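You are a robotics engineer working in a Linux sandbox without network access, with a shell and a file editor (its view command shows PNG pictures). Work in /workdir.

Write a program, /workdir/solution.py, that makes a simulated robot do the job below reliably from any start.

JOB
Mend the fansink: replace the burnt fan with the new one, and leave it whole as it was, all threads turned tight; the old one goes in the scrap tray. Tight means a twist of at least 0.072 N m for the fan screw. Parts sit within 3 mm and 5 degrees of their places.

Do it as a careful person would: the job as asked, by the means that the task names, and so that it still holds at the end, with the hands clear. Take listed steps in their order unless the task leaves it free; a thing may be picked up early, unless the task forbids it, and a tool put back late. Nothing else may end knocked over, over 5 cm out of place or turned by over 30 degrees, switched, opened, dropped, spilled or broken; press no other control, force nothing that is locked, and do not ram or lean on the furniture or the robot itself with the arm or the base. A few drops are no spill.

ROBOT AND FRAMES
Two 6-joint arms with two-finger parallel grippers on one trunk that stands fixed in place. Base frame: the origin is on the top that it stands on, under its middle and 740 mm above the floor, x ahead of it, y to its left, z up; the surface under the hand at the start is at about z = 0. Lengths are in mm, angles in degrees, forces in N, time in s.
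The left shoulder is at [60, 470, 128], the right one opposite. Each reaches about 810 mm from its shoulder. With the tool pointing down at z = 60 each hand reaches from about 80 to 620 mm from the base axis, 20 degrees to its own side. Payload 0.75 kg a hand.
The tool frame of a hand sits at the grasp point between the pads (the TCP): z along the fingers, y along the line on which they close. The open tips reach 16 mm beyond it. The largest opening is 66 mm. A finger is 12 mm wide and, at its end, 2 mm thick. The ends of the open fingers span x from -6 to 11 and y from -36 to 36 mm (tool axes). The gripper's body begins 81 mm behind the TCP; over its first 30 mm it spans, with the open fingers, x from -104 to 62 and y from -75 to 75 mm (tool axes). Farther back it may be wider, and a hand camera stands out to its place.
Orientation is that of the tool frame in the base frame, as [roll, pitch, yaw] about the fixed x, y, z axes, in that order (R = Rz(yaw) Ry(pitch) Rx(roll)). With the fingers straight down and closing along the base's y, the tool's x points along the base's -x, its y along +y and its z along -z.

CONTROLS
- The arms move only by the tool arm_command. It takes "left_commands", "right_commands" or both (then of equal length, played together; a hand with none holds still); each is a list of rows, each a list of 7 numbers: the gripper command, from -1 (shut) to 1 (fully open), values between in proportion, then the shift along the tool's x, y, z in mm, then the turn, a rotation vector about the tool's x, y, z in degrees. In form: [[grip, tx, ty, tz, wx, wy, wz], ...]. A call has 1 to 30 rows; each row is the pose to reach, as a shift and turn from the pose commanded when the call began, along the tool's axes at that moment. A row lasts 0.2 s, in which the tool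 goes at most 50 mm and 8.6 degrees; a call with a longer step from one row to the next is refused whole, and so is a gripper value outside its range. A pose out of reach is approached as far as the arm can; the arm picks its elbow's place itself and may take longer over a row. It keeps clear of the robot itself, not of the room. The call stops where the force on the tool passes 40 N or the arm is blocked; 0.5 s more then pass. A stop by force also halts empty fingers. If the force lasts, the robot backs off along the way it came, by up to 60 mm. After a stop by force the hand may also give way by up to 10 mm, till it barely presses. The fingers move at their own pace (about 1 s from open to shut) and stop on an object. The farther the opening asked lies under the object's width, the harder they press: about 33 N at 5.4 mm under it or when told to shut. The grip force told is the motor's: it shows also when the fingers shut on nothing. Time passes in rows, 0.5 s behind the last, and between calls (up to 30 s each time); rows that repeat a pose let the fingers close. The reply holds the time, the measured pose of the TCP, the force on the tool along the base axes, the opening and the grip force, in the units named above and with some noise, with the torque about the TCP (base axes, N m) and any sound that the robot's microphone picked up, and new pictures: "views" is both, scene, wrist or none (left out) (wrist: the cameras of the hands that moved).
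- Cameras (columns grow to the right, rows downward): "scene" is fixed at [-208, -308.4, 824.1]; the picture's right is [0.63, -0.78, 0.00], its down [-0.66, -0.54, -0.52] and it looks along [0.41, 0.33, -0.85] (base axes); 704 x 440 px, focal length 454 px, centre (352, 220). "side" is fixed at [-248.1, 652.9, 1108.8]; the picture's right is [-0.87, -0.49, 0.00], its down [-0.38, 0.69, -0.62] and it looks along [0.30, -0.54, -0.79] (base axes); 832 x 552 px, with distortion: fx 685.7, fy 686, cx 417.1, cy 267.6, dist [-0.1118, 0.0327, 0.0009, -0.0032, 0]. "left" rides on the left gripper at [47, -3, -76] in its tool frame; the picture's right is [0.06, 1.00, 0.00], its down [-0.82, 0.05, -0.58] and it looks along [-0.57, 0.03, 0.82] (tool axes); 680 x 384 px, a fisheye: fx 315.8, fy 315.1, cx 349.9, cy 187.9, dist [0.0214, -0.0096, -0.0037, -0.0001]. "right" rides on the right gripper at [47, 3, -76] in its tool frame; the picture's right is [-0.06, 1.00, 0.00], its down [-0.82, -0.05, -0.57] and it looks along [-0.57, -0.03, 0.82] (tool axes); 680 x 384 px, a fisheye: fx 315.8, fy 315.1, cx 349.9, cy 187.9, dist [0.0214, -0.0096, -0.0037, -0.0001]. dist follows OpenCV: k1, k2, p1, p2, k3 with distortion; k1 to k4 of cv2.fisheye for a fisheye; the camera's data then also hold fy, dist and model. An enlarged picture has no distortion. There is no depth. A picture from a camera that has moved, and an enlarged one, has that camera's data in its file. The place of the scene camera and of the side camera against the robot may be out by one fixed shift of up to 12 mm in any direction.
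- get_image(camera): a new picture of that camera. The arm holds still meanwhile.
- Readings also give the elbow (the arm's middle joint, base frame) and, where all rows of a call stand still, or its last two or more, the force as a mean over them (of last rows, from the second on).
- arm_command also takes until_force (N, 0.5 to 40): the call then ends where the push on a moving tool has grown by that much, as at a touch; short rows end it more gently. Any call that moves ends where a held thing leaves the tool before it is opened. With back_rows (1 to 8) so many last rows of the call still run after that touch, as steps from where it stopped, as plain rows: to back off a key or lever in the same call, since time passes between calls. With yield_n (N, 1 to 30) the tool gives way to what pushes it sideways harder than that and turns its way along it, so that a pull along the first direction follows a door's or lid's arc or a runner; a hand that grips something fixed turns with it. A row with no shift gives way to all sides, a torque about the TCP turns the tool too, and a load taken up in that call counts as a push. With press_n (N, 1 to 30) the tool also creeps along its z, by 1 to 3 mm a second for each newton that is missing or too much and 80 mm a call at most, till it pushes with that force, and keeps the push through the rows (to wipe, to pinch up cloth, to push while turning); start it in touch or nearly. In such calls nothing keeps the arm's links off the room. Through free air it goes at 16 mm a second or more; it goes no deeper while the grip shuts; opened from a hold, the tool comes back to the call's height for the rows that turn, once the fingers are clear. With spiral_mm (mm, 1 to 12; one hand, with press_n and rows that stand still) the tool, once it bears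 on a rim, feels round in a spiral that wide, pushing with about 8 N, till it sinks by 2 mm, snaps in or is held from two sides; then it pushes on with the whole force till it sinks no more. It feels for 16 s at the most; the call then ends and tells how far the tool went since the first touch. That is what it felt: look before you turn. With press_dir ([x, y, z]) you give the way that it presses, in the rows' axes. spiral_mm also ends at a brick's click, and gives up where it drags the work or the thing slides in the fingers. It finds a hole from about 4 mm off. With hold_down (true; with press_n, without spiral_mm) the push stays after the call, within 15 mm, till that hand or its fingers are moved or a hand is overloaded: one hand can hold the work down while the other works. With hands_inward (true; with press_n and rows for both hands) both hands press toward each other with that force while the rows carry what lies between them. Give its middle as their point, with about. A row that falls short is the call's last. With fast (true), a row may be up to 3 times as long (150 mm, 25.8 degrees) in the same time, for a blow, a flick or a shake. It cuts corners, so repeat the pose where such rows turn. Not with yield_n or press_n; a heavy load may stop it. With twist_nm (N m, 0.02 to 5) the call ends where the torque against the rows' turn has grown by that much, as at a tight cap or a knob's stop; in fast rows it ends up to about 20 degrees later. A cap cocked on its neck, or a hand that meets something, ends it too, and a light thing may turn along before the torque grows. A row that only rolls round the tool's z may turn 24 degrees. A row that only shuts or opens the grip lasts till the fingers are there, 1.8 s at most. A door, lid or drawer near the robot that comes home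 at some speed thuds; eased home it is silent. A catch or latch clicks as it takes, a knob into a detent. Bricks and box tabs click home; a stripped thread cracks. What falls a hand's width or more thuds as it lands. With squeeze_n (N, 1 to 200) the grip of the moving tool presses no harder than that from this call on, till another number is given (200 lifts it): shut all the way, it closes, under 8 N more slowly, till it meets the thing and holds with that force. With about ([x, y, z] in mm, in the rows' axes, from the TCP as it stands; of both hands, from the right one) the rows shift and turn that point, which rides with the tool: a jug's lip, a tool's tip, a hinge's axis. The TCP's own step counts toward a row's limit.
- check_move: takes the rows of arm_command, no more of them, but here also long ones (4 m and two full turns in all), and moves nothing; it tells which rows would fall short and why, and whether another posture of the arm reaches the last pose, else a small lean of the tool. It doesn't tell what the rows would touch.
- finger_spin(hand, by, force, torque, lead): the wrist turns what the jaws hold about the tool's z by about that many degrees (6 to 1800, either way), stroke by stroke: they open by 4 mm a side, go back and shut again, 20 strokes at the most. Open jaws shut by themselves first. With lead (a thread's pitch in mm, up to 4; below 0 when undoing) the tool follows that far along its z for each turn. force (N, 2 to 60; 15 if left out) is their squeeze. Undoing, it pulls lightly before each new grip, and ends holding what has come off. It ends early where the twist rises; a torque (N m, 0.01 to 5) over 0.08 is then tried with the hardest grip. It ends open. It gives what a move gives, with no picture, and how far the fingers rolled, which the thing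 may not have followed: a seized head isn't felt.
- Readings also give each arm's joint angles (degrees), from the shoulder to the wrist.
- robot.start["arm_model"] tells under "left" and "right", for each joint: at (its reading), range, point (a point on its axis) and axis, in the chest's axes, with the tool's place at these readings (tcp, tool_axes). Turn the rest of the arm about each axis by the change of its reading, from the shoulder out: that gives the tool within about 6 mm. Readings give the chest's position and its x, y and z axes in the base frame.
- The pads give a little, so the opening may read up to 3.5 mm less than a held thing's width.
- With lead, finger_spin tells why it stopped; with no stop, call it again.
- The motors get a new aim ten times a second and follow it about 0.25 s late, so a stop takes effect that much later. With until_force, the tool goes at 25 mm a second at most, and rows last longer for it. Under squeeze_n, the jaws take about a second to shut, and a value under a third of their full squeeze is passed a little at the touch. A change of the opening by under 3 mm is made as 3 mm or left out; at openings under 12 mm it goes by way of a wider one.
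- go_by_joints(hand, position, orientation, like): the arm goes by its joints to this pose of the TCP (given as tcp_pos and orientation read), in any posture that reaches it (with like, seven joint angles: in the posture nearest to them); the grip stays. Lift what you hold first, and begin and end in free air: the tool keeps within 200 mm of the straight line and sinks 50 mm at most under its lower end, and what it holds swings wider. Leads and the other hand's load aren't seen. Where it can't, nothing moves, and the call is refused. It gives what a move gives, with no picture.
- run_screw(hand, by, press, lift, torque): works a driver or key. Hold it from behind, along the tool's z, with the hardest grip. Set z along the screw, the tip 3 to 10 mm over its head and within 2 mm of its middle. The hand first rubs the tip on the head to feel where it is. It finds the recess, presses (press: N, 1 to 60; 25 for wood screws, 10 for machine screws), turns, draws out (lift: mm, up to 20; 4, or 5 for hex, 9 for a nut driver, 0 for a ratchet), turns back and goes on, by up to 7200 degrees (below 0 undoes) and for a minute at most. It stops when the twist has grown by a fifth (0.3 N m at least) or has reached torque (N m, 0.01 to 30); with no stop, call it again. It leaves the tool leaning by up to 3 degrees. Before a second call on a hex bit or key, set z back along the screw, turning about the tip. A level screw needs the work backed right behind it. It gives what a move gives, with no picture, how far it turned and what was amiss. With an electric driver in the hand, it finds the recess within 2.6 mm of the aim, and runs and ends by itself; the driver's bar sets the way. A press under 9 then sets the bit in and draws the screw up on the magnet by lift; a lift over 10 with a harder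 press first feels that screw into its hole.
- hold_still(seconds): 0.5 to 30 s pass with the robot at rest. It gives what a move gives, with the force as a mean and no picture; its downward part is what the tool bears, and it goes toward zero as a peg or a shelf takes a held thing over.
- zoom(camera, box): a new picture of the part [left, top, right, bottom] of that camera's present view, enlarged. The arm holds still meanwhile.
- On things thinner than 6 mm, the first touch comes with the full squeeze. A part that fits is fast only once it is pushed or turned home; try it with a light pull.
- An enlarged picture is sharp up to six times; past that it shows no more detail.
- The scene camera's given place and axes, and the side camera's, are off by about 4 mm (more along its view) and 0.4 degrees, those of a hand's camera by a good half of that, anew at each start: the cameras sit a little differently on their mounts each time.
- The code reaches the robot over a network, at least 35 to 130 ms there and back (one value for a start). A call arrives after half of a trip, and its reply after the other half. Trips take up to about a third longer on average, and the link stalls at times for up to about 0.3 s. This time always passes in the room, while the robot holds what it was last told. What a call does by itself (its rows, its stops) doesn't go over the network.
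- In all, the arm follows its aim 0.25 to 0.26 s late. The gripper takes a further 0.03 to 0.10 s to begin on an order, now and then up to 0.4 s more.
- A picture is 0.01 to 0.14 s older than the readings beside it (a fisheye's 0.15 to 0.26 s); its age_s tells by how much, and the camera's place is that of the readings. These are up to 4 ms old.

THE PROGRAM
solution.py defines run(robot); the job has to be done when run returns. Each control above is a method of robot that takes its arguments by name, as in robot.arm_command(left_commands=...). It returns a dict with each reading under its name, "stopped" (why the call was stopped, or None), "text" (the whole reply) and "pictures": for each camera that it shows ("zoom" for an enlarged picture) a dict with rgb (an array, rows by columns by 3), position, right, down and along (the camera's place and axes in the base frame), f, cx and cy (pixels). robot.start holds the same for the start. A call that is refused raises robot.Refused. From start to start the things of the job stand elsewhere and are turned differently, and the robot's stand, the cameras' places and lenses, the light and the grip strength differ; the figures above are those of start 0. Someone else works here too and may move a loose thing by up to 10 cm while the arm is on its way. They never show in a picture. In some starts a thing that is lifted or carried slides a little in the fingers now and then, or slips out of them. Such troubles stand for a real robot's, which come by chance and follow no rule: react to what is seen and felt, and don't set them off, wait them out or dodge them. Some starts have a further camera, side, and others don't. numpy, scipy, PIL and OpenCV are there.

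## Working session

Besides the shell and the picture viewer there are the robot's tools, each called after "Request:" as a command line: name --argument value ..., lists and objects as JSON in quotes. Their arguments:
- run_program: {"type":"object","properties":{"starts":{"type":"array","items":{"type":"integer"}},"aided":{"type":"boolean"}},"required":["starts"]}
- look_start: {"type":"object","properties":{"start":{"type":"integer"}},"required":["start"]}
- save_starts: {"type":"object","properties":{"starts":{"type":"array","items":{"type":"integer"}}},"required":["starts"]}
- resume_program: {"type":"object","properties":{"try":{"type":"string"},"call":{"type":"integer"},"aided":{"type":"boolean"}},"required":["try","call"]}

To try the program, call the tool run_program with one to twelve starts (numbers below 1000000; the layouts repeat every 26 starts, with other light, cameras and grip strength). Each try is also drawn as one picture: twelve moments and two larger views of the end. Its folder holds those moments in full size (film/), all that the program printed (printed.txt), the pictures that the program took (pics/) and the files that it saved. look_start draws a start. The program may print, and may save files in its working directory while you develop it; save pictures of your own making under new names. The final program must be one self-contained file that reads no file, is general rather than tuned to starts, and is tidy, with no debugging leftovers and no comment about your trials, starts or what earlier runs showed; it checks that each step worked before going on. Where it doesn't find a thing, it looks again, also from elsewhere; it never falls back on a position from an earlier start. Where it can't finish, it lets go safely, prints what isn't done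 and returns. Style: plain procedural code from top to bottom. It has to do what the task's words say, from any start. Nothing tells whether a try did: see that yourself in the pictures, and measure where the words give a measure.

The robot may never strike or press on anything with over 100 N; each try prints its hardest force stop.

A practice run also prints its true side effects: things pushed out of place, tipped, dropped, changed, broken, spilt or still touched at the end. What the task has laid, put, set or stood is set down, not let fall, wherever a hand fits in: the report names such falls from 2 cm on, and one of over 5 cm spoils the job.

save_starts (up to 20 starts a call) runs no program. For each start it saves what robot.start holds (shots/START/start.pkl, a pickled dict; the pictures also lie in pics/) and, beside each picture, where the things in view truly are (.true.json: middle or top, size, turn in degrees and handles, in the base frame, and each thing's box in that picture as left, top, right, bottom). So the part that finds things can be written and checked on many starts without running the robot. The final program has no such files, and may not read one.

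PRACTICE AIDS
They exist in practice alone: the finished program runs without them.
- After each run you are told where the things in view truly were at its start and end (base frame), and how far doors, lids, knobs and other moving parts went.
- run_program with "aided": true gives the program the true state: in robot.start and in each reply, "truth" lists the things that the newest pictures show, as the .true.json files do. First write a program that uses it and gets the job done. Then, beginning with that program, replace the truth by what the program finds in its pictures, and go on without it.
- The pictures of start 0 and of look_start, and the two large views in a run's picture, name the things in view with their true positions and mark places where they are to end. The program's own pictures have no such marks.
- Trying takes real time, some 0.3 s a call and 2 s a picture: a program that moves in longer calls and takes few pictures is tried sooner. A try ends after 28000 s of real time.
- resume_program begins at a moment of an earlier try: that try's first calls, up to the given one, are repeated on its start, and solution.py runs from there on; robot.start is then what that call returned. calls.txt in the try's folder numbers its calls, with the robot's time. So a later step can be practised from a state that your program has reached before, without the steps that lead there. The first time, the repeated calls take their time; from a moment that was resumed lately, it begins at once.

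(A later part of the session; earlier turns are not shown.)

```bash
cd /workdir; cat src/f_screws.py src/b_arm.py
```

```text
# ---------------------------------------------------------------- turning screws with the fingers

FACINGS = (100.0, 267.0)               # between these the hand's bulk stays clear of the trunk
AROUND_HEAD = 16.0
SHORT_STROKE = 32.0


def screwed_corners(view, camera, guard):
    """The two corners of the guard in which screw heads show."""
    bright = []
    for corner in CORNERS:
        x, y, z = apply(guard, (*corner, GUARD_HEIGHT + HEAD_HEIGHT))
        flat, seen = from_above(view, camera, z, (x, y), 2.5, 0.25)[:2]
        bright.append(np.median(flat[..., GREY]) if seen.mean() > 0.8 else np.nan)
    trace("corners", np.array(bright))
    return CORNERS[:2] if np.nanmean(bright[:2]) > np.nanmean(bright[2:]) else CORNERS[2:]


def new_screw(jig, corner, out):
    """One screw: its corner, where its hole's rim is, and how far out it stands (mm)."""
    return {"jig": jig, "corner": corner, "out": out,
            "rim": apply(jig, (*corner, GUARD_TOP)), "home": FACINGS[int(corner[1] > 0)]}


def sight_screw(hand, screw, steady):
    view, jig = look(hand), screw["jig"]
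    if locate(hand, jig, view, steady):
        place = jig @ upright(0, 0, FAN_TOP)
        guard, share = part_in(view, eye(hand, view), guard_edges, place, (8, 5, 3, 2, 2), SEATED)
        trace("guard", share, (inv(jig) @ guard)[:3, 3], rotvec(inv(jig) @ guard))
        if share > 0.45:
            screw["rim"] = apply(guard, (*screw["corner"], GUARD_HEIGHT))
            return True
    return False


def grip_point(screw):
    return screw["rim"] + [0, 0, 1.0 + 0.5 * screw["out"]]


def reach_screw(hand, screw):
    """Bring the open fingers down round the head."""
    for _ in range(3):
        rise(hand, GUARD_TOP + 14, step=4)
        roll(hand, AROUND_HEAD)
        move(hand, pointing_down(screw["rim"] + [0, 0, 14], screw["home"]), step=12)
        if not sight_screw(hand, screw, steady=False):
            continue
        if settle(hand, pointing_down(screw["rim"] + [0, 0, 10], screw["home"]), across=0.9, height=1.5) \
                and settle(hand, pointing_down(grip_point(screw), screw["home"]), across=0.7, pace=2.5):
            return
    raise Trouble("the fingers do not get round a screw's head")


def centre_on_screw(hand, screw):
    """Keep the open fingers round the head. Tells whether they are."""
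    miss = grip_point(screw) - tip_of(hand)
    if norm(miss[:2]) < 1.0 and abs(miss[2]) < 0.8:
        return True
    goal = pointing_down(grip_point(screw), facing_of(hand))
    return norm(miss[:2]) < 3.5 and settle(hand, goal, across=0.7, angle=1.2)


def stroke(hand, screw, by):
    """Grip the head and turn it, clockwise if by > 0; ends open. Tells whether the head stayed in the grip."""
    home = screw["home"]
    away = home + (abs(by) if home == FACINGS[0] else -abs(by))
    start, end = (away, home) if (away > home) == (by > 0) else (home, away)
    if start != home:
        roll(hand, AROUND_HEAD, facing_of(hand) - start)
    held = centre_on_screw(hand, screw) and not roll(hand, 0, facing_of(hand) - end) and 6 < hand["width"] < 10
    trace("stroke", by, held, "miss", grip_point(screw) - tip_of(hand), "w", hand["width"], DEV["last"].get(hand["name"] + "_gripper_force"), truths("fan screw"))
    screw["out"] = float(np.clip(screw["out"] - by / 360 / THREAD_TURNS * THREAD_DEPTH, 0, THREAD_DEPTH))
    if held:
        roll(hand, AROUND_HEAD, facing_of(hand) - home)
    else:
        reach_screw(hand, screw)
    return held


def see_head(hand, screw):
    """A close look at the head: the pattern of its recess, and how far out it stands."""
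    view = dict(look(hand, CLOSE_BOX), mask=None)
    camera, guess = eye(hand, view), screw["rim"] + [0, 0, HEAD_HEIGHT + THREAD_DEPTH / 2]
    at = camera[:3, 3] - guess
    edges = head_edges(at)
    edges[:, :2] = at[:2] + (edges[:, :2] - at[:2]) * at[2] / (at[2] - edges[:, 2:3])
    x, y, _ = sweep(view, camera, edges, guess[2], guess, 4, [0], 0.1, 1, 1.0)[0]
    T, share = fit(view, inv(camera) @ upright(x, y, guess[2]), head_edges, (6, 4, 3, 2, 2), UNTURNED, 2.0)
    if share < 0.5:
        raise Trouble("no screw's head shows between the fingers")
    x, y, z = (camera @ T)[:3, 3]
    flat, _, X, Y = from_above(view, camera, z, (x, y), 4.5, 0.1)
    detail = cv2.GaussianBlur(flat[..., GREY], (0, 0), 1.2) - cv2.GaussianBlur(flat[..., GREY], (0, 0), 6)
    recess = detail[np.hypot(X - X.mean(), Y - Y.mean()) < 2.35]
    recess = recess - recess.mean()
    out = z - HEAD_HEIGHT - screw["rim"][2]
    trace("head out", float(out), "believed", screw["out"], share, np.array([x, y]) - screw["rim"][:2])
    screw["rim"] = np.array([x, y, screw["rim"][2]])
    return recess / norm(recess), out


def head_follows(hand, screw, by, recess):
    """A short stroke. Gives whether the head turned with it (None if the grip was lost) and its new pattern."""
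    held = stroke(hand, screw, by)
    after = see_head(hand, screw)[0]
    trace("alike", float(after @ recess))
    return (after @ recess < 0.65 if held else None), after


def long_strokes(hand, screw, by, count_lost):
    count = int(np.ceil(abs(by) / (FACINGS[1] - FACINGS[0])))
    done = 0
    for _ in range(count + 6):
        done += stroke(hand, screw, by / count) or count_lost
        if done == count:
            return
    raise Trouble("the fingers keep losing a screw's head")


def stands_out(hand, screw):
    sight_screw(hand, screw, steady=True)
    return see_head(hand, screw)[1]


def undo(hand, screw):
    reach_screw(hand, screw)
    recess = see_head(hand, screw)[0]
    for _ in range(10):
        turned, recess = head_follows(hand, screw, -SHORT_STROKE, recess)
        if turned:
            break
        screw["out"] = 0.0
    else:
        raise Trouble("a screw does not come loose")
    for turns in (THREAD_TURNS + 0.6, 2, 2):
        long_strokes(hand, screw, -360 * turns, False)
        if stands_out(hand, screw) > THREAD_DEPTH - 0.3:
            rise(hand, GUARD_TOP + 20, step=5)
            return
    raise Trouble("a screw does not come out of its thread")


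def run_in(hand, screw):
    """Run the screw in, then go on in short strokes until the fingers slide round its head."""
    reach_screw(hand, screw)
    for _ in range(3):
        long_strokes(hand, screw, 360 * THREAD_TURNS - 40, True)
        screw["out"] = float(np.clip(stands_out(hand, screw), 0, THREAD_DEPTH))
        if screw["out"] < THREAD_DEPTH - 0.7:
            break
    else:
        raise Trouble("a screw does not find its thread")
    recess, slides = see_head(hand, screw)[0], 0
    for _ in range(45):
        turned, recess = head_follows(hand, screw, SHORT_STROKE, recess)
        slides = slides if turned is None else 0 if turned else slides + 1
        if slides == 2:
            seated = stands_out(hand, screw) < THREAD_DEPTH / 2
            rise(hand, GUARD_TOP + 20, step=5)
            if seated:
                return
            raise Trouble("a screw jams before its head is down")
    raise Trouble("a screw does not come to its seat")

# ---------------------------------------------------------------- the arms

TIP = np.array([0.0, 0.0, 16.0])       # the fingers' ends in the tool frame
OPENING = 66.0
CRUISE = 200.0                         # the tool's height on long ways
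JOINTS = [0, 1, 3, 4, 5, 6]
PLAY = np.array([0.18, 0.72, 0.28, 0.16, 0.26, 0.12])   # half of each joint's dead band


def new_hand(robot, name):
    """All that is known of one arm: its model, its readings and its errors."""
    model = robot.start["arm_model"][name]
    chest = np.array(robot.start["chest position"], float)
    axes = np.array(model["axis"], float)[JOINTS]
    hand = {
        "robot": robot, "name": name, "grip": 1.0, "slack": np.zeros(6),
        "axes": axes / norm(axes, axis=1, keepdims=True),
        "points": np.array(model["point"], float)[JOINTS] + chest,
        "at": np.array(model["at"], float)[JOINTS],
        "range": np.array(model["range"], float)[JOINTS],
        "home": frame(nearest_rotation(np.array(model["tool_axes"]).T), model["tcp"] + chest),
        "offsets": np.zeros(6), "residue": np.zeros(6), "sightings": [],
    }
    hand["told_mount"] = inv(hand["home"]) @ camera_pose(robot.start["pictures"][name])
    hand["mount"] = hand["told_mount"]
    take_readings(hand, robot.start)
    return hand


def nearest_rotation(M):
    U, _, V = np.linalg.svd(M)
    return U @ V


def camera_pose(picture):
    axes = np.array([picture["right"], picture["down"], picture["along"]]).T
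    return frame(nearest_rotation(axes), picture["position"])


def forward(hand, q):
    """The tool's pose at the joint angles q, and its Jacobian (per degree)."""
    T, axes, points = np.eye(4), [], []
    for axis, point, R in zip(hand["axes"], hand["points"], turn(hand["axes"] * (q - hand["at"])[:, None])):
        axes.append(T[:3, :3] @ axis)
        points.append(apply(T, point))
        T = T @ frame(R, point - R @ point)
    T = T @ hand["home"]
    return T, np.vstack([np.radians(np.cross(axes, T[:3, 3] - points)).T, np.transpose(axes)])


def joints_for(hand, T, q):
    for _ in range(20):
        here, J = forward(hand, q)
        step = np.linalg.solve(J.T @ J + 1e-4 * np.eye(6), J.T @ gap(T, here))
        q = q + step / max(1.0, np.abs(step).max() / 20)
        if np.abs(step).max() < 1e-3:
            break
    return q


def take_readings(hand, reply):
    name = hand["name"]
    R = Rotation.from_euler("xyz", reply[name + "_orientation"], degrees=True).as_matrix()
    read = frame(R, reply[name + "_tcp_pos"])
    hand["q"] = joints_for(hand, read, np.array(reply[name + "_joint angles"], float)[JOINTS])
    hand["width"] = reply[name + "_gripper_width"]
    hand["force"] = np.array(reply.get(name + "_mean force", reply[name + "_contact_force"]))


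def tool(hand, q=None):
    """Where the tool truly is, as far as the pictures have shown."""
    T = forward(hand, (hand["q"] if q is None else q) + hand["offsets"])[0]
    return frame(turn(hand["residue"][3:]) @ T[:3, :3], T[:3, 3] + hand["residue"][:3])


def joints_to_reach(hand, goal, q):
    bare = frame(turn(-hand["residue"][3:]) @ goal[:3, :3], goal[:3, 3] - hand["residue"][:3])
    return joints_for(hand, bare, q + hand["offsets"]) - hand["offsets"]


def anchor(hand, q, true_tool, learn=True):
    """Take in a measured pose of the tool at the readings q; all such sightings give the joints' offsets."""
    if learn:
        hand["sightings"].append((q, true_tool))
        weight = np.array([2.0, 2.0, 2.0, 4.0, 4.0, 4.0]) / np.sqrt(1 + len(hand["sightings"]) / 4)
        doubt = np.array([4.0, 1.5, 1.5, 2.5, 2.5, 3.0, 20.0, 20.0, 4.0])
        for _ in range(3):
            H, g = np.diag(doubt ** -2), -np.r_[hand["offsets"], 0, 0, 0] / doubt ** 2
            for seen_at, seen in hand["sightings"]:
                T, J = forward(hand, seen_at + hand["offsets"])
                A = np.c_[J, np.eye(6, 3)] * weight[:, None]
                H, g = H + A.T @ A, g + A.T @ (gap(seen, T) * weight)
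            hand["offsets"] = hand["offsets"] + np.linalg.solve(H, g)[:6]
    hand["residue"] = gap(true_tool, forward(hand, q + hand["offsets"])[0])


def pointing_down(tip, facing):
    """The tool's pose with the fingers' ends at tip and the camera on the side `facing`."""
    return frame(turn([0, 0, facing]) @ np.diag([1.0, -1.0, -1.0]), tip) @ frame(p=-TIP)


def tip_of(hand):
    return apply(tool(hand), TIP)


def wrist_room(hand, pose):
    """How many degrees the wrist's roll stays from its stops at a pose of the tool."""
    return hand["range"][5, 1] - abs(wrap(joints_to_reach(hand, pose, hand["q"])[5]))


def path_to(hand, goal, step, q):
    """Joint angles along the straight way to the goal, with the wrist's roll kept in range."""
    start = tool(hand, q)
    for extra in (0, -360, 360):
        relative = inv(start) @ goal
        roll = np.degrees(np.arctan2(relative[1, 0] - relative[0, 1], relative[0, 0] + relative[1, 1]))
        lean = rotvec(relative[:3, :3] @ turn([0, 0, -roll]))
        roll += extra
        if abs(roll) > 350:
            continue
        shift = goal[:3, 3] - start[:3, 3]
        count = int(max(1, np.ceil(max(norm(shift) / step, np.hypot(roll, norm(lean)) / 7.0))))
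        path = [q]
        for share in np.arange(1, count + 1) / count:
            R = start[:3, :3] @ turn(lean * share) @ turn([0, 0, roll * share])
            path.append(joints_to_reach(hand, frame(R, start[:3, 3] + shift * share), path[-1]))
        if abs(path[-1][5]) < hand["range"][5, 1] - 2:
            return path[1:]
    raise Trouble("the wrist cannot turn that far")


def row(hand, T):
    return [hand["grip"], *map(float, T[:3, 3]), *map(float, rotvec(T))]


def command(hand, rows, **options):
    reply = hand["robot"].arm_command(**{hand["name"] + "_commands": rows}, **options)
    take_readings(hand, reply)
    note(hand, reply)
    return reply


def follow(hand, path, **options):
    """Run through joint angles, aiming past each joint's dead band. Gives why it stopped, or None."""
    for first in range(0, len(path), 30):
        part, before = path[first:first + 30], hand["q"]
        aimed = inv(forward(hand, before + hand["slack"])[0])
        rows, slack, last = [], hand["slack"], before
        for q in part:
            slack = np.clip(slack + PLAY * (q - last) / 0.06, -PLAY, PLAY) if len(path) > 1 \
                else PLAY * np.tanh((q - last) / np.where((q - last) * slack > 0, 0.04, 0.1))
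            rows.append(row(hand, aimed @ forward(hand, q + slack)[0]))
            last = q
        stopped = command(hand, rows, **options)["stopped"]
        if stopped:
            hand["slack"] = np.zeros(6)
            return stopped
        moved, slack = hand["q"] - before, slack + part[-1] - hand["q"]
        trust = 0.4 * np.clip((np.abs(moved) - 0.08) / 0.1, 0, 1)
        sliding = PLAY * np.sign(moved if len(part) < 3 else hand["q"] - part[-3])
        hand["slack"] = np.clip(slack + trust * (sliding - slack), -PLAY - 0.12, PLAY + 0.12)
    return None


def move(hand, *goals, step=35.0, **options):
    path = [hand["q"]]
    for goal in goals:
        path += path_to(hand, goal, step, path[-1])
    return follow(hand, path[1:], **options)


def rise(hand, z, step=12.0):
    """Take the fingers' ends straight up to the height z."""
    if z > tip_of(hand)[2]:
        move(hand, shifted(tool(hand), (0, 0, z - tip_of(hand)[2])), step=step)


def travel(hand, goal, step=35.0):
    """Go round the trunk to a pose, up first and down last."""
    start = tool(hand)
    z = float(np.median([start[2, 3], goal[2, 3], CRUISE]))
    a, b = complex(*start[:2, 3]), complex(*goal[:2, 3])
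    middle = np.sqrt(abs(a) * abs(b)) * np.exp(0.5j * (np.angle(a) + np.angle(b)))
    way = [frame(start[:3, :3], (a.real, a.imag, z))] if z > start[2, 3] + 10 else []
    if abs(np.angle(a) - np.angle(b)) > 0.6:
        way.append(pointing_down((middle.real, middle.imag, z - TIP[2]), 180))
    if z > goal[2, 3] + 10:
        way.append(frame(goal[:3, :3], (b.real, b.imag, z)))
    return move(hand, *way, goal, step=step)


def settle(hand, goal, point=TIP, across=0.5, height=0.6, angle=0.8, pace=3.0, tries=12):
    """Nudge the arm until a point that rides with the tool is at its place. Tells whether it got there."""
    wound = np.zeros(6)
    first = int(abs(apply(goal, point) - apply(tool(hand), point))[2] / pace)
    for attempt in range(-first, tries + 1):
        T, before = tool(hand), hand["q"]
        miss, lean = apply(goal, point) - apply(T, point), rotvec(goal @ inv(T))
        ease = 1 + max(attempt, 0) / tries
        trace("  settle", hand["name"], attempt, miss, lean, hand["slack"])
        if norm(miss[:2]) < across * ease and abs(miss[2]) < height * ease and norm(lean) < angle * ease:
            return True
        if attempt == tries:
            return False
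        miss[2] = np.clip(miss[2], -pace, pace)
        J = forward(hand, before + hand["offsets"])[1]
        J[:3] += np.radians(np.cross(J[3:].T, T[:3, :3] @ point)).T
        weight = 1 / np.array([across, across, min(height, 1.0), angle, angle, angle])
        A, cost = J * weight[:, None], np.array([1.0, 0.5, 0.5, 0.3, 0.5, 0.3])
        wanted = A.T @ (np.r_[miss, lean] * weight)
        nudge = np.linalg.solve(A.T @ A + np.diag(cost), wanted)
        if norm(lean) < angle * ease:          # reversing a joint with much play is what costs accuracy
            cost = cost + (nudge * hand["slack"] < 0) * 40 * PLAY ** 2
            nudge = np.linalg.solve(A.T @ A + np.diag(cost), wanted)
        nudge *= 0.85 / max(1.0, norm(miss) / 6, norm(lean) / 5)
        if follow(hand, [before + nudge]):
            return False
        stuck = np.abs(hand["q"] - before) < 0.3 * np.abs(nudge)
        more = np.clip(wound + 0.7 * nudge * stuck, -0.4, 0.4) - wound
        wound, hand["slack"] = wound + more, hand["slack"] - more


def roll(hand, width, by=0.0):
    """Set the fingers, then roll the wrist, with the other joints' aims in the middle of their dead bands."""
    before, others = hand["q"], np.array([1, 1, 1, 1, 1, 0])
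    centred = inv(forward(hand, before + hand["slack"] * others)[0]) @ forward(hand, before)[0]
    rows = [row(hand, centred)]
    hand["grip"] = float(np.clip(2 * width / OPENING - 1, -1, 1))
    count = max(1, int(np.ceil(abs(by) / 23.5)))
    rows += [row(hand, centred @ upright(0, 0, 0, by * k / count)) for k in range(count + 1)]
    stopped = command(hand, rows)["stopped"]
    hand["slack"] = np.zeros(6) if stopped else np.clip((before - hand["q"]) * others, -PLAY, PLAY)
    return stopped


def facing_of(hand):
    return yaw_of(tool(hand)) % 360
```

```bash
cd /workdir; cat src/a_base.py src/c_eye.py src/d_parts.py
```

```text
"""Mend the fansink.

1. The right hand undoes the two fan screws with its fingers; they stay in their holes.
2. The left hand sets the burnt fan, with the guard and the screws on it, in the scrap tray.
3. The right hand puts the new fan on the heat sink's pins.
4. The left hand brings the guard back, with the screws hanging in it.
5. The right hand runs the screws in with its fingers.
6. The right hand tightens them with the screwdriver, and stands that in its rack again.

Things are found by fitting their edges in the hand cameras' pictures. The jig's plate
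serves as the landmark that corrects the arms' readings. Lengths are in mm, angles in degrees.
"""

import cv2
import numpy as np
from scipy.spatial.transform import Rotation

inv = np.linalg.inv
norm = np.linalg.norm


class Trouble(Exception):
    """A step could not be done."""


# ---------------------------------------------------------------- poses

def frame(R=np.eye(3), p=(0, 0, 0)):
    T = np.eye(4)
    T[:3, :3], T[:3, 3] = R, p
    return T


def turn(vector):
    return Rotation.from_rotvec(vector, degrees=True).as_matrix()


def rotvec(T):
    return Rotation.from_matrix(T[:3, :3]).as_rotvec(degrees=True)


def apply(T, points):
    return np.asarray(points, float) @ T[:3, :3].T + T[:3, 3]


def upright(x, y, z=0.0, yaw=0.0):
    return frame(turn([0, 0, yaw]), (x, y, z))


def shifted(T, by):
    return frame(T[:3, :3], T[:3, 3] + by)


def yaw_of(T):
    return float(np.degrees(np.arctan2(T[1, 0], T[0, 0])))


def levelled(T, z):
    return upright(T[0, 3], T[1, 3], z, yaw_of(T))


def wrap(angle, period=360.0):
    return (angle + period / 2) % period - period / 2


def gap(goal, T):
    """Shift and turn (base axes) that take the pose T to the goal."""
    return np.r_[goal[:3, 3] - T[:3, 3], rotvec(goal @ inv(T))]


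# ---------------------------------------------------------------- pictures and edge fitting

GREY, YELLOW, RED, BLUE = range(4)
CHANNELS = np.array([[1 / 3, 1 / 3, 1 / 3], [0.5, 0.5, -1], [1, -0.5, -0.5], [-0.7, -0.3, 1]], np.float32)
NEAR_BOX = [165, 0, 535, 200]
WIDE_BOX = [90, 0, 610, 200]
CLOSE_BOX = [305, 105, 395, 195]


def prepared(picture):
    channels = cv2.GaussianBlur(picture["rgb"].astype(np.float32) @ CHANNELS.T, (0, 0), 0.8)
    return {"rgb": picture["rgb"], "channels": channels, "f": picture["f"], "mask": None,
            "centre": np.array([picture["cx"], picture["cy"]]) - 0.5, "told": camera_pose(picture)}


def look(hand, box=NEAR_BOX):
    """An enlarged picture from the hand's camera, with the readings that belong to it."""
    take_readings(hand, hand["robot"].hold_still(seconds=0.5))
    view = prepared(hand["robot"].zoom(camera=hand["name"], box=box)["pictures"]["zoom"])
    view["q"], view["mask"] = hand["q"], finger_mask(view, hand)
    record(hand, view)
    return view


def eye(hand, view):
    return tool(hand, view["q"]) @ hand["mount"]


def pixels(view, Q):
    return view["centre"] + view["f"] * Q[..., :2] / np.maximum(Q[..., 2:], 1e-3)


def sample(image, uv):
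    uv = uv.astype(np.float32)
    return cv2.remap(image, uv[..., 0], uv[..., 1], cv2.INTER_LINEAR, borderMode=cv2.BORDER_REPLICATE)


# An edge model is an array of rows: point, tangent, channel and sign. Seen from
# above, the side left of the tangent is the brighter one if the sign is 1, the
# darker one if it is -1, and either if it is 0. A part's model is a function that
# gives its edges as they show from the point `at`, in the part's own frame.

def line(a, b, channel, sign, step=2.0, trim=1.0):
    a, b = np.array(a, float), np.array(b, float)
    length = norm(b - a)
    along = np.linspace(trim, length - trim, max(2, int((length - 2 * trim) / step) + 1))
    tangent = (b - a) / length
    return np.c_[a + along[:, None] * tangent, np.tile([*tangent, channel, sign], (len(along), 1))]


def circle(x, y, z, radius, channel, sign, count=12):
    a = (np.arange(count) + 0.5) * 2 * np.pi / count
    ones = np.ones(count)
    return np.c_[x + radius * np.cos(a), y + radius * np.sin(a), z * ones,
                 -np.sin(a), np.cos(a), 0 * ones, channel * ones, sign * ones]


def sides(half_x, half_y, at):
    """The four sides of a box, anticlockwise, and whether each faces the point `at`."""
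    corners = [(half_x, -half_y), (half_x, half_y), (-half_x, half_y), (-half_x, -half_y)]
    facing = (at[0] > half_x, at[1] > half_y, at[0] < -half_x, at[1] < -half_y)
    return [(corners[k], corners[(k + 1) % 4], facing[k]) for k in range(4)]


def outline(half_x, half_y, bottom, top, at, channel, sign, step=2.0, trim=2.0):
    return np.vstack([line((*a, bottom if facing else top), (*b, bottom if facing else top), channel, sign, step, trim)
                      for a, b, facing in sides(half_x, half_y, at)])


def placed(T, edges):
    return np.c_[apply(T, edges[:, :3]), edges[:, 3:6] @ T[:3, :3].T, edges[:, 6:]]


def unhidden(edges, at, low, high, T=np.eye(4)):
    """The edges that a box (from low to high in the frame T) doesn't hide from the point `at`."""
    at = apply(inv(T), at)
    ray = apply(inv(T), edges[:, :3]) - at
    ray[np.abs(ray) < 1e-9] = 1e-9
    a, b = (np.array(low) - at) / ray, (np.array(high) - at) / ray
    enters, leaves = np.minimum(a, b).max(1), np.maximum(a, b).min(1)
    return edges[(enters > leaves) | (leaves < 0) | (enters > 1 - 0.3 / norm(ray, axis=1))]


def in_sight(view, Q):
    uv = pixels(view, Q)
    rows, columns = view["rgb"].shape[:2]
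    inside = (Q[..., 2] > 5) & (uv > 3).all(-1) & (uv < [columns - 4, rows - 4]).all(-1)
    if view["mask"] is None:
        return inside
    at = np.clip(uv, 0, [columns - 1, rows - 1]).astype(int)
    return inside & (view["mask"][at[..., 1], at[..., 0]] == 0)


def nearest_edges(view, T, edges, reach):
    """For each model point, the best step in the picture along its normal: place, normal and strength."""
    Q = apply(T, edges[:, :3])
    uv = pixels(view, Q)
    tangent = pixels(view, Q + 0.05 * edges[:, 3:6] @ T[:3, :3].T) - uv
    tangent /= norm(tangent, axis=1, keepdims=True) + 1e-12
    normal = np.c_[-tangent[:, 1], tangent[:, 0]]
    s, each = np.arange(-reach - 1.5, reach + 1.51, 0.5), np.arange(len(edges))
    across = uv[:, None] + s[None, :, None] * normal[:, None]
    profile = sum(sample(view["channels"], across + k * tangent[:, None]) for k in (-1, 0, 1))
    profile = profile[each, :, edges[:, 6].astype(int)] / 3
    step, s = profile[:, :-4] - profile[:, 4:], s[2:-2]
    step = np.where(edges[:, 7:] == 0, np.abs(step), step * edges[:, 7:])
    peak = (step[:, 1:-1] >= step[:, :-2]) & (step[:, 1:-1] > step[:, 2:])
    merit = peak * np.sqrt(np.maximum(step[:, 1:-1], 0)) * np.exp(-0.5 * (s[1:-1] / (0.8 * reach)) ** 2)
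    k = merit.argmax(1) + 1
    a, b, c = step[each, k - 1], step[each, k], step[each, k + 1]
    offset = s[k] + np.clip(0.25 * (a - c) / np.minimum(a - 2 * b + c, -1e-6), -0.5, 0.5)
    return uv + offset[:, None] * normal, normal, np.where(peak[each, k - 1], b, 0)


def fit(view, T, model, reaches=(8, 5, 3, 2, 2), stiffness=(0.01,) * 3 + (1.0,) * 3, weak=4.0):
    """Refine the pose T of a model in the camera's frame. Gives the pose and the share of edges found."""
    start, share = T, 0.0
    hold = np.array(stiffness, float)
    for reach in reaches:
        edges = model(inv(T)[:3, 3])
        edges = edges[in_sight(view, apply(T, edges[:, :3]))]
        if len(edges) < 20:
            return T, 0.0
        found, normal, strength = nearest_edges(view, T, edges, reach)
        sure = np.clip(strength / (3 * weak), 0, 1) * (strength > weak)
        for scale in (0.5, 0.5, 0.25, 0.25, 0.25):
            Q = apply(T, edges[:, :3])
            miss = ((found - pixels(view, Q)) * normal).sum(1)
            G = (np.c_[normal, -(normal * Q[:, :2]).sum(1) / Q[:, 2]] * view["f"] / Q[:, 2:]) @ T[:3, :3]
            J = np.c_[G, np.radians(np.cross(edges[:, :3], G))]
            w = sure / (1 + (miss / (reach * scale)) ** 2) ** 2
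            away = inv(start) @ T
            d = np.linalg.solve(J.T @ (J * w[:, None]) + np.diag(hold),
                                J.T @ (w * miss) - hold * np.r_[away[:3, 3], rotvec(away)])
            T = T @ frame(turn(d[3:]), d[:3])
        share = float(np.mean((sure > 0) & (np.abs(miss) < 1.0)))
    view["last_fit"] = (T, edges, (sure > 0) & (np.abs(miss) < 1.0))
    return T, share


def from_above(view, camera, z, centre, span, cell):
    """The picture laid onto the plane at height z (rows along x, columns along y), and what of it is in sight."""
    steps = np.arange(-int(span / cell), int(span / cell) + 1) * cell
    X, Y = np.meshgrid(centre[0] + steps, centre[1] + steps, indexing="ij")
    Q = apply(inv(camera), np.dstack([X, Y, np.full_like(X, z)]))
    return sample(view["channels"], pixels(view, Q)), in_sight(view, Q), X, Y


def sweep(view, camera, edges, z, centre, span, yaws, cell=1.0, keep=3, soft=3.0):
    """The likeliest places (x, y, yaw) of a flat edge model on the plane at height z."""
    size = int(norm(edges[:, :2], axis=1).max() / cell) + 2
    flat, seen, X, Y = from_above(view, camera, z, centre, span + size * cell, cell)
    flat, slopes = cv2.GaussianBlur(flat, (0, 0), 1.3), {}
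    powers = np.where(edges[:, 7] == 0, 2, 1)          # squaring a direction drops its sign
    for channel, power in set(zip(edges[:, 6].astype(int), powers)):
        along_x, along_y = np.gradient(flat[..., channel])
        slope = ((along_x + 1j * along_y) * seen / (np.hypot(along_x, along_y) + soft)) ** power
        slopes[channel, power] = np.dstack([slope.real, slope.imag]).astype(np.float32)
    scores = []
    for yaw in yaws:
        turned, score = placed(upright(0, 0, 0, yaw), edges), 0
        at = np.round(turned[:, :2] / cell).astype(int) + size
        brighter = ((1j * turned[:, 3] - turned[:, 4]) * np.where(edges[:, 7] < 0, -1, 1)) ** powers
        for (channel, power), slope in slopes.items():
            kernel = np.zeros((2 * size + 1, 2 * size + 1, 2), np.float32)
            own = (edges[:, 6] == channel) & (powers == power)
            np.add.at(kernel, (at[own, 0], at[own, 1]), np.c_[brighter.real, brighter.imag][own])
            score = score + cv2.matchTemplate(slope, kernel, cv2.TM_CCORR)
        scores.append(score)
    scores, places = np.array(scores), []
    for _ in range(keep):
        k, i, j = np.unravel_index(scores.argmax(), scores.shape)
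        places.append((X[i + size, j + size], Y[i + size, j + size], yaws[k]))
        scores[max(0, k - 2):k + 3, max(0, i - 6):i + 7, max(0, j - 6):j + 7] = -np.inf
    return places


# ---------------------------------------------------------------- the fingers in their camera

def finger_corners(width, side):
    """A finger's outline: far up its outer edge, round its end, far up its inner edge."""
    points = np.array([(13.4, 18.3, -14.0), (7.6, 4.4, 16.0), (8.4, 0.0, 16.0), (-1.3, 0.0, 16.0), (-16.7, 4.3, -24.0)])
    return (points + [0, width / 2, 0]) * [1, side, 1]


def finger_edges(width):
    edges = []
    for side in (-1, 1):
        corners = finger_corners(width, side)
        for a, b in ((0, 1), (2, 3), (3, 4)):
            edges.append(line(corners[a], corners[b], GREY, 0, 0.6 if a == 2 else 1.5, 1.2))
    return np.vstack(edges)


def finger_mask(view, hand):
    mask = np.zeros(view["rgb"].shape[:2], np.uint8)
    for side in (-1, 1):
        uv = pixels(view, apply(inv(hand["mount"]), finger_corners(hand["width"], side)))
        uv = np.vstack([[uv[0, 0] + side * 900, 2000], uv[0] + [side * 900, -30], uv, [uv[-1, 0], 2000]])
        cv2.fillPoly(mask, [np.round(uv).astype(np.int32)], 1)
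    return cv2.dilate(mask, np.ones((9, 9), np.uint8))


def calibrate_mount(hand, view):
    """Find the camera's place on the hand from the open fingers' outlines."""
    edges, bare = finger_edges(hand["width"]), dict(view, mask=None)
    fits = [fit(bare, inv(hand["told_mount"]) @ frame(p=(x, y, 0)), lambda at: edges,
                (20, 12, 7, 4, 2, 2), (0.01,) * 3 + (30.0,) * 3) for x in (-4, 0, 4) for y in (-3, 3)]
    T, share = max(fits, key=lambda f: f[1])
    trace("mount", hand["name"], share, inv(T)[:3, 3], gap(inv(T), hand["told_mount"]))
    if share > 0.7:
        hand["mount"] = inv(T)
    return share > 0.7


# ---------------------------------------------------------------- the parts (mm, z up from each one's underside)

HALF = 30.0                            # half the width of a fan and of the guard
HOLE = 24.5                            # their holes, from the middle lines
SINK_TOP, FAN_HEIGHT, GUARD_HEIGHT = 38.0, 25.0, 7.0
FAN_TOP = SINK_TOP + FAN_HEIGHT
GUARD_TOP = FAN_TOP + GUARD_HEIGHT
PIN_TOP = 69.0
HEAD_HEIGHT, SCREW_LENGTH = 4.0, 40.0
THREAD_TURNS, THREAD_DEPTH = 4.0, 2.8
TRAY_FLOOR, TRAY_RIM = 4.0, 35.0
HANDLE_TOP, HANDLE_RADIUS = 134.0, 15.0
DRIVER_LENGTH, HOLE_DEPTH = 130.0, 27.0
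CAP = ((13.4, 117.8), (13.35, 124.4), (9.0, 130.0))    # the rings of the screwdriver's cap: radius and height
CORNERS = HOLE * np.array([(1, -1), (-1, 1), (1, 1), (-1, -1)])
FAN_MIDDLE = np.array([0.0, 0.0, FAN_HEIGHT / 2])
ABOVE = np.array([0.0, 0.0, 1000.0])


def plate_edges(at):
    edges = [outline(56.05, 72.1, 0, 7.05, at, YELLOW, 1, 3)]
    for x, y in ((49.15, 65.2), (49.15, -65.2), (-49.15, 65.2), (-49.15, -65.2)):
        edges += [circle(x, y, 9.4, 1.3, GREY, -1, 8), circle(x, y, 9.4, 3.4, YELLOW, -1, 10)]
    edges = unhidden(np.vstack(edges), at, (-39, -51, 0), (39, 51, 22))
    edges = unhidden(edges, at, (-34, -46, 0), (34, 46, SINK_TOP))
    return unhidden(edges, at, (-HALF - 1.5, -HALF - 1.5, SINK_TOP), (HALF + 1.5, HALF + 1.5, GUARD_TOP + 1))


def fin_edges(at):
    edges = []
    for y in np.outer([-1, 1], 44.55 - 2.97 * np.arange(4)).ravel():
        edges += [line((-33, y - 0.55, SINK_TOP), (33, y - 0.55, SINK_TOP), GREY, 1, 6, 2),
                  line((33, y + 0.55, SINK_TOP), (-33, y + 0.55, SINK_TOP), GREY, 1, 6, 2)]
    return np.vstack(edges)


def guard_edges(at):
    top, wires = GUARD_HEIGHT, GUARD_HEIGHT - 0.1
    edges = [outline(HALF, HALF, 0, top, at, GREY, -1), circle(0, 0, top, 27.85, GREY, 0, 36)]
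    for side in (-0.62, 0.62):
        for radius in (7, 14, 21):
            spoke = line((radius + 2, side, wires), (radius + 5, side, wires), GREY, 0, 3, 0)
            edges.append(circle(0, 0, wires, radius + side, GREY, 0, radius))
            edges += [placed(upright(0, 0, 0, yaw), spoke) for yaw in (0, 90, 180, 270)]
    return np.vstack(edges)


def fan_face(z, sign):
    edges = [line((*a, z), (*b, z), GREY, sign, 2.5, 4) for a, b, _ in sides(HALF, HALF, ABOVE)]
    edges += [circle(x, y, z, 2.6, GREY, -sign, 8) for x, y in CORNERS]
    return np.vstack(edges + [circle(0, 0, z, 28.05, GREY, -sign, 40)])


def ring_edges(at):
    """The blue ring on the new fan's hub, which only its top has."""
    return np.vstack([circle(0, 0, 23.3, 7.15, BLUE, 1, 16), circle(0, 0, 23.3, 5.4, BLUE, -1, 12)])


def fan_edges(at):
    return np.vstack([fan_face(FAN_HEIGHT, 1), ring_edges(at)])


def tumbled_fan_edges(at):
    """The new fan from any side: its outline, and its top or its struts where these are turned toward `at`."""
    edges, walls = [], sides(HALF, HALF, at)
    for k, (a, b, facing) in enumerate(walls):
        edges += [line((*a, z), (*b, z), GREY, 0, 2.0, 4)
                  for z, seen in ((FAN_HEIGHT, at[2] > FAN_HEIGHT), (0, at[2] < 0)) if seen != facing]
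        if facing != walls[k - 1][2]:
            corner = np.array(a) * (1 - 1 / HALF)
            edges.append(line((*corner, 0), (*corner, FAN_HEIGHT), GREY, 0))
    slope = (at - FAN_MIDDLE)[2] / norm(at - FAN_MIDDLE)
    if slope > 0.3:
        edges.append(fan_edges(at))
    if slope < -0.3:
        strut = np.vstack([line((13, 2, 0), (27, 2, 0), GREY, 1, 2.5), line((27, -2, 0), (13, -2, 0), GREY, 1, 2.5)])
        edges += [fan_face(0, -1)] + [placed(upright(0, 0, 0, yaw), strut) for yaw in (0, 90, 180, 270)]
    return np.vstack(edges)


def blade_edges(at):
    """The upper edges of a fan's seven blades, which tell its four quarter turns apart."""
    points = [(4.5, -11.1, 21), (6.8, -14.5, 21), (10.9, -16.8, 21), (16.2, -17.7, 21)]
    blade = np.vstack([line(a, b, GREY, -1, 1.5, 0.5) for a, b in zip(points, points[1:])])
    return np.vstack([placed(upright(0, 0, 0, k * 360 / 7), blade) for k in range(7)])


def head_edges(at):
    """A screw's head, with z from its top: the ring round the recess, the near foot and the far shoulder."""
    foot, shoulder = circle(0, 0, -HEAD_HEIGHT, 4.5, GREY, 0, 48), circle(0, 0, -1.2, 4.5, GREY, 0, 48)
    return np.vstack([circle(0, 0, 0, 3.62, GREY, 0, 40), circle(0, 0, 0, 2.87, GREY, 0, 40),
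                      foot[foot[:, :2] @ at[:2] > 0], shoulder[shoulder[:, :2] @ at[:2] < 0]])


def tray_edges(at):
    edges = []
    for k, (a, b, facing) in enumerate(sides(88.0, 64.3, at)):
        if not facing:
            edges.append(line((*a, 35 if k % 2 else 32.5), (*b, 35 if k % 2 else 32.5), RED, 1, 4, 4))
    return np.vstack(edges + [line((*a, TRAY_RIM), (*b, TRAY_RIM), GREY, -1, 4, 4)
                              for a, b, facing in sides(75.5, 60.7, at) if not facing])


def held_driver_edges(at):
    """The screwdriver, with z from its tip and x across two flats: its red cap, and its dark hexagon's lower end."""
    foot, shoulder, top = (circle(0, 0, z, radius, RED, 1, 48) for radius, z in CAP)
    wall = ((at - foot[:, :3]) * foot[:, :3])[:, :2].sum(1) > 0
    slope = ((at - top[:, :3]) * np.cross(top[:, 3:6], top[:, :3] - shoulder[:, :3])).sum(1) > 0
    shoulder[wall, 6:], top[slope, 6:] = (GREY, 0), (GREY, 0)
    edges = [foot[wall], shoulder[slope], top]
    return np.vstack(edges + [line((*a, 71.3), (*b, 71.3), GREY, -1, 1.0) for a, b, facing in flats(at) if facing])


def flats(at):
    """The six sides of the screwdriver's handle, and whether each faces the point `at`."""
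    corners = [16.1 * np.array([np.cos(a), np.sin(a)]) for a in np.radians(np.arange(-30, 331, 60))]
    return [(a, b, (at[:2] - a) @ (a + b) > 0) for a, b in zip(corners, corners[1:])]


def driver_edges(at):
    """The screwdriver where no fingers cover the outline of its hexagon."""
    walls = flats(at)
    return np.vstack([held_driver_edges(at)] + [line(*[(*a, CAP[0][1]), (*a, 71.3)][::1 if facing else -1], GREY, -1, 2)
                                                for k, (a, _, facing) in enumerate(walls) if facing != walls[k - 1][2]])


def hole_edges(at):
    """The screwdriver's hole in the top of its rack."""
    return circle(0, 0, 0, 3.25, GREY, -1, 40)
```

```bash
cd /workdir; cat src/e_find.py src/dev.py; ls runs/057_start99 runs/057_start99/film; ls runs/057_start99/pics | wc -l
```

```text
# ---------------------------------------------------------------- finding things

FREE = (0.01,) * 3 + (1.0,) * 3                  # how firmly a fit keeps to its guess: shifts, then turns
STEADY = (0.01,) * 3 + (400.0, 400.0, 1.0)
SEATED = (0.01, 0.01, 100.0, 1000.0, 1000.0, 1.0)
HANGING = (0.01,) * 3 + (3.0, 3.0, 1.0)
TUMBLING = (0.01,) * 3 + (0.1,) * 3
UNTURNED = (0.01,) * 3 + (10000.0,) * 3
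FIXED = (10000.0,) * 6
# How a fan can lie on the bench, on the heat sink or against it: its tilt and the height of its middle.
TUMBLES = ((0, 12.5), (0, 50.5), (20, 22), (20, 60), (40, 29), (40, 67), (60, 38), (90, 30), (180, 12.5))


def blobs(view, camera, z, test, least, cell=2.0):
    """Patches on the plane at height z whose colour passes a test: (x, y, area), the largest first."""
    flat, seen, X, Y = from_above(view, camera, z, camera[:2, 3], 420, cell)
    mask = cv2.morphologyEx((test(flat) & seen).astype(np.uint8), cv2.MORPH_CLOSE, np.ones((5, 5), np.uint8))
    found = []
    for contour in cv2.findContours(mask, cv2.RETR_EXTERNAL, cv2.CHAIN_APPROX_SIMPLE)[0]:
        moments = cv2.moments(cv2.convexHull(contour))
        if moments["m00"] * cell ** 2 > least:
            found.append((X[0, 0] + cell * moments["m01"] / moments["m00"],
                          Y[0, 0] + cell * moments["m10"] / moments["m00"], moments["m00"] * cell ** 2))
    return sorted(found, key=lambda blob: -blob[2])


def is_yellow(flat):
    return (flat[..., YELLOW] > 0.17 * flat[..., GREY] + 8) & (flat[..., RED] < flat[..., YELLOW])


def is_red(flat):
    return (flat[..., RED] > 0.12 * flat[..., GREY] + 8) & (flat[..., RED] > 1.25 * flat[..., YELLOW])


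def tray_is_at(view, camera, tray):
    """Whether what shows of the tray is red, and what shows around it is not."""
    flat, seen, X, Y = from_above(view, camera, TRAY_RIM, tray[:2, 3], 130, 2.0)
    x, y = np.abs(apply(inv(tray), np.dstack([X, Y, 0 * X]))[..., :2]).transpose(2, 0, 1)
    beyond, red = np.maximum(x - 88, y - 64), is_red(flat)
    inside, outside = seen & (beyond < -10), seen & (beyond > 10) & (beyond < 30)
    trace("tray is at", inside.sum(), outside.sum(), float(red[inside].mean()), float(red[outside].mean()))
    return inside.sum() > 500 and red[inside].mean() > 0.95 and red[outside].sum() <= 0.25 * outside.sum()


def hide_box(view, T, low, high):
    """Leave out of a view what a box, at the pose T in the camera's frame, covers."""
    corners = np.array(np.meshgrid(*zip(low, high))).reshape(3, -1).T
    hull = cv2.convexHull(np.round(pixels(view, apply(T, corners))).astype(np.int32))
    return dict(view, mask=cv2.fillConvexPoly(view["mask"].copy(), hull, 1))


def part_in(view, camera, model, guess, reaches=(10, 6, 4, 3, 2), stiffness=STEADY):
    """A part's pose near a guess, and the share of its edges found."""
    first = fit(view, inv(camera) @ guess, model, reaches, stiffness)
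    beside = [fit(view, first[0] @ frame(p=shift), model, (5, 3, 2, 2), stiffness)
              for shift in ((2.3, 0, 0), (-2.3, 0, 0), (0, 2.3, 0), (0, -2.3, 0)) if first[1] < 0.75]
    T, share = max([first] + beside, key=lambda f: f[1])
    return camera @ T, share


def part_near(view, camera, model, z, centre, span, period=90):
    """A part that lies flat with its underside at z, looked for around a place."""
    edges, far = model(ABOVE), camera[2, 3] - z > 260
    places = sweep(view, camera, edges, z + edges[:, 2].max(), centre, span, np.arange(0, period, 4.0),
                   1.5 if span > 60 else 1.0)
    return max((part_in(view, camera, model, upright(x, y, z, yaw), (4, 3, 2, 2) if far else (10, 6, 4, 3, 2))
                for x, y, yaw in places), key=lambda f: f[1])


def plate_near(view, camera, centre, span, yaws):
    """The jig's plate in the camera's frame, looked for around a place."""
    edges = outline(56.05, 72.1, 0, 0, ABOVE, YELLOW, 1)
    reaches = (6, 4, 3, 2) if norm(camera[:3, 3] - [*centre, 0]) > 260 else (20, 14, 9, 6, 4, 3, 2)
    fits = [fit(view, inv(camera) @ upright(x, y, 0, yaw), plate_edges, reaches)
            for x, y, yaw in sweep(view, camera, edges, 7, centre, span, yaws, cell=1.5)]
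    return max(fits, key=lambda f: f[1])


def locate(hand, jig, view, steady=False):
    """Correct the hand's pose by the jig's plate in a view; steady keeps the tilt. Tells whether it could."""
    camera = eye(hand, view)
    T, share = max((fit(view, inv(camera) @ jig, plate_edges, reaches, STEADY if steady else FREE)
                    for reaches in ((8, 5, 3, 2, 2), (20, 12, 8, 5, 3, 2, 2))), key=lambda f: f[1])
    if share < 0.8 and not steady:
        T, share = plate_near(view, camera, jig[:2, 3], 35, yaw_of(jig) + np.arange(-10, 11, 2.0))
    true_tool = jig @ inv(T) @ inv(hand["mount"])
    trace("locate", share, gap(true_tool, tool(hand, view["q"])), "tip in jig", apply(inv(jig) @ true_tool, TIP))
    if share > 0.68:
        anchor(hand, view["q"], true_tool, learn=not steady)
    return share > 0.68


def over_jig(hand, jig, height, x=0.0, y=0.0):
    """Go over the jig and take the hand's bearings from it. Gives the view."""
    for aside, higher in ((0, 0), (0, 25), (20, 50)):
        travel(hand, pointing_down(apply(jig, (x - aside, y, height + higher)), 180))
        view = look(hand)
        if hand["width"] > 60:
            calibrate_mount(hand, view)
        if locate(hand, jig, view):
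            return view
    raise Trouble("the jig cannot be made out")


def lookouts(hand):
    """Poses high over the hand's side of the bench and over its middle."""
    side = 1 if hand["name"] == "left" else -1
    return [pointing_down((x, side * y, 300), 180) for x, y in ((120, 220), (60, 280), (130, 90), (170, 300))]


def find_jig(hand):
    for pose in lookouts(hand):
        travel(hand, pose)
        view = look(hand, WIDE_BOX)
        calibrate_mount(hand, view)
        camera = eye(hand, view)
        for x, y, _ in blobs(view, camera, 7, is_yellow, 4000)[:3]:
            T, share = plate_near(view, camera, (x, y), 25, np.arange(-90, 90, 4.0))
            trace("survey", share, (camera @ T)[:3, 3])
            if share > 0.7:
                rough = levelled(camera @ T, 0)
                travel(hand, pointing_down(apply(rough, (0, 0, 120)), 180))
                view = look(hand)
                calibrate_mount(hand, view)
                T, share = plate_near(view, eye(hand, view), rough[:2, 3], 35, yaw_of(rough) + np.arange(-10, 11, 2.0))
                trace("jig", share, (eye(hand, view) @ T)[:3, 3])
                if share > 0.8:
                    jig = levelled(eye(hand, view) @ T, 0)
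                    anchor(hand, view["q"], jig @ inv(T) @ inv(hand["mount"]))
                    return jig
                break
    raise Trouble("the jig with the fansink was not found")


def seek(hand, name, model, heights, least, period=90, hide=lambda view: view):
    """Search the bench from the lookouts for a part that lies flat at one of these heights. Gives it and the view."""
    for pose in lookouts(hand):
        travel(hand, pose)
        view = look(hand, WIDE_BOX)
        fits = [(*part_near(hide(view), eye(hand, view), model, z, pose[:2, 3], 210, period), z) for z in heights]
        part, share, z = max(fits, key=lambda f: f[1] - abs(f[0][2, 3] - f[2]) / 100)
        trace("seek", name, share, part[:3, 3], yaw_of(part))
        if share > least:
            return levelled(part, z), view
    raise Trouble(f"the {name} was not found")


def look_closely(hand, model, rough, top):
    """Look at a part from near by. Gives its pose, the share of its edges found, and the view."""
    travel(hand, pointing_down(apply(rough, (0, 0, top + 60)), 180))
    view = look(hand)
    part, share = part_near(view, eye(hand, view), model, rough[2, 3], rough[:2, 3], 40)
    trace("closely", model.__name__, share, part[:3, 3], yaw_of(part))
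    return levelled(part, part[2, 3]), share, view


def find_guard(hand, expected):
    """The guard and a view of it: where it is expected, else on the bench, on a fan or on the fansink."""
    for attempt in range(3):
        if attempt:
            expected = seek(hand, "guard", guard_edges, (2, FAN_HEIGHT + 2, FAN_TOP), 0.5)[0]
        guard, share, view = look_closely(hand, guard_edges, expected, GUARD_HEIGHT)
        if share > 0.55:
            return guard, view
    raise Trouble("the guard was not found")


def by_its_blades(view, camera, fan):
    """A fan's pose with the quarter turn that its blades show."""
    ways = [fan @ upright(0, 0, 0, yaw) for yaw in (0, 90, 180, 270)]
    trace("blades", [round(fit(view, inv(camera) @ way, blade_edges, (3,), FIXED)[1], 2) for way in ways])
    return max(ways, key=lambda way: fit(view, inv(camera) @ way, blade_edges, (3,), FIXED)[1])


def shows_ring(view, camera, fan):
    trace("ring", fit(view, inv(camera) @ fan, ring_edges, (5, 3), SEATED)[1])
    return fit(view, inv(camera) @ fan, ring_edges, (5, 3), SEATED)[1] > 0.4


def find_new_fan(hand):
    """The new fan if it lies face up on the bench, else None, and the red handles that stand about."""
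    try:
        rough, view = seek(hand, "new fan", fan_edges, (0,), 0.75)
    except Trouble:
        return None, []
    handles = [blob[:2] for blob in blobs(view, eye(hand, view), HANDLE_TOP, is_red, 300)]
    fan, share, view = look_closely(hand, fan_edges, rough, FAN_HEIGHT)
    camera = eye(hand, view)
    flat = part_in(view, camera, fan_edges, fan, (4, 3, 2), TUMBLING)[0][2, 2] > np.cos(np.radians(5))
    trace("flat", flat)
    if share > 0.7 and fan[2, 3] < 10 and flat and shows_ring(view, camera, fan):
        return by_its_blades(view, camera, fan), handles
    return None, handles


def fan_anyhow(view, camera, centre, span):
    """The new fan near a place, however it lies, and the share of its edges found."""
    fits = []
    for tilt, z in TUMBLES:
        lie = frame(turn([tilt, 0, 0]), (0, 0, z)) @ frame(p=-FAN_MIDDLE)
        edges = placed(lie, tumbled_fan_edges(apply(inv(lie), (0, 0, camera[2, 3]))))
        yaws = np.arange(0, 360 if tilt % 180 else 90, 6.0)
        fits += [part_in(view, camera, tumbled_fan_edges, upright(x, y, 0, yaw) @ lie, (9, 6, 4, 3, 2, 2), TUMBLING)
                 for x, y, yaw in sweep(view, camera, edges, edges[:, 2].mean(), centre, span, yaws, 1.5, 2)]
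    return max(fits, key=lambda f: f[1])


def find_tumbled_fan(hand, jig):
    """The new fan where a fall or a turn has left it: on the jig or on the right hand's side of it."""
    for y in (-100, -20, -190, 60):
        travel(hand, pointing_down(apply(jig, (30, y, 230)), 180))
        view = look(hand)
        rough, share = fan_anyhow(view, eye(hand, view), apply(jig, (0, y, 0)), 140)
        middle = apply(rough, FAN_MIDDLE)
        trace("tumbled?", share, middle, float(np.degrees(np.arccos(rough[2, 2]))), truths("new fan"))
        if share > 0.5:
            travel(hand, pointing_down(middle + [30, 0, 100], 180))
            view = look(hand)
            fan, share = fan_anyhow(view, eye(hand, view), middle, 30)
            trace("tumbled", share, apply(fan, FAN_MIDDLE), float(np.degrees(np.arccos(fan[2, 2]))))
            if share > 0.65:
                return fan
    raise Trouble("the new fan was not found")


import pickle
np.set_printoptions(precision=2, suppress=True, linewidth=200)
DEV = {"log": open("log.txt", "w"), "n": 0, "last": {}, "calls": 0}


def trace(*a):
    print(*[round(x, 2) if isinstance(x, float) else x for x in a], file=DEV["log"], flush=True)


def note(hand, reply):
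    DEV["last"] = reply
    extra = [l for l in reply["text"].split("\n") if not l.startswith(("left_", "right_", "chest", "time", "truth", "stops so far"))]
    if reply["stopped"] or any(extra):
        trace("NOTE t", reply["time"], hand["name"], "tip", tip_of(hand), "w", hand["width"], reply["stopped"], str(extra)[:300])


def truths(*names):
    return [(t["name"][-5:], *map(int, t["centre"]), int(t["yaw"]), t["tilt"]) for t in DEV["last"].get("truth", []) if t["name"] in names and "centre" in t]


def record(hand, view):
    DEV["n"] += 1
    trace("look", DEV["n"], "t", DEV["last"].get("time"), hand["name"], "tip", tip_of(hand), "facing", yaw_of(tool(hand)), "w", hand["width"])
    keep = {k: v for k, v in view.items() if k not in ("channels", "mask", "rgb")}
    keep["png"] = cv2.imencode(".png", view["rgb"][..., ::-1])[1]
    pickle.dump((keep, {k: v for k, v in hand.items() if k != "robot"}), open("v%03d.pkl" % DEV["n"], "wb"))


def save(name, *things):
    trace("SAVE", name, "t", DEV["last"].get("time"))
    pickle.dump([{k: v for k, v in t.items() if k != "robot"} if isinstance(t, dict) else t for t in things], open(name, "wb"))
runs/057_start99:
calls.txt
film
film.png
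pics
printed.txt
solution.py

runs/057_start99/film:
00_0s.png
01_24s.png
02_41s.png
03_65s.png
04_83s.png
05_109s.png
06_129s.png
07_165s.png
08_196s.png
09_249s.png
10_292s.png
11_361s.png
72
```

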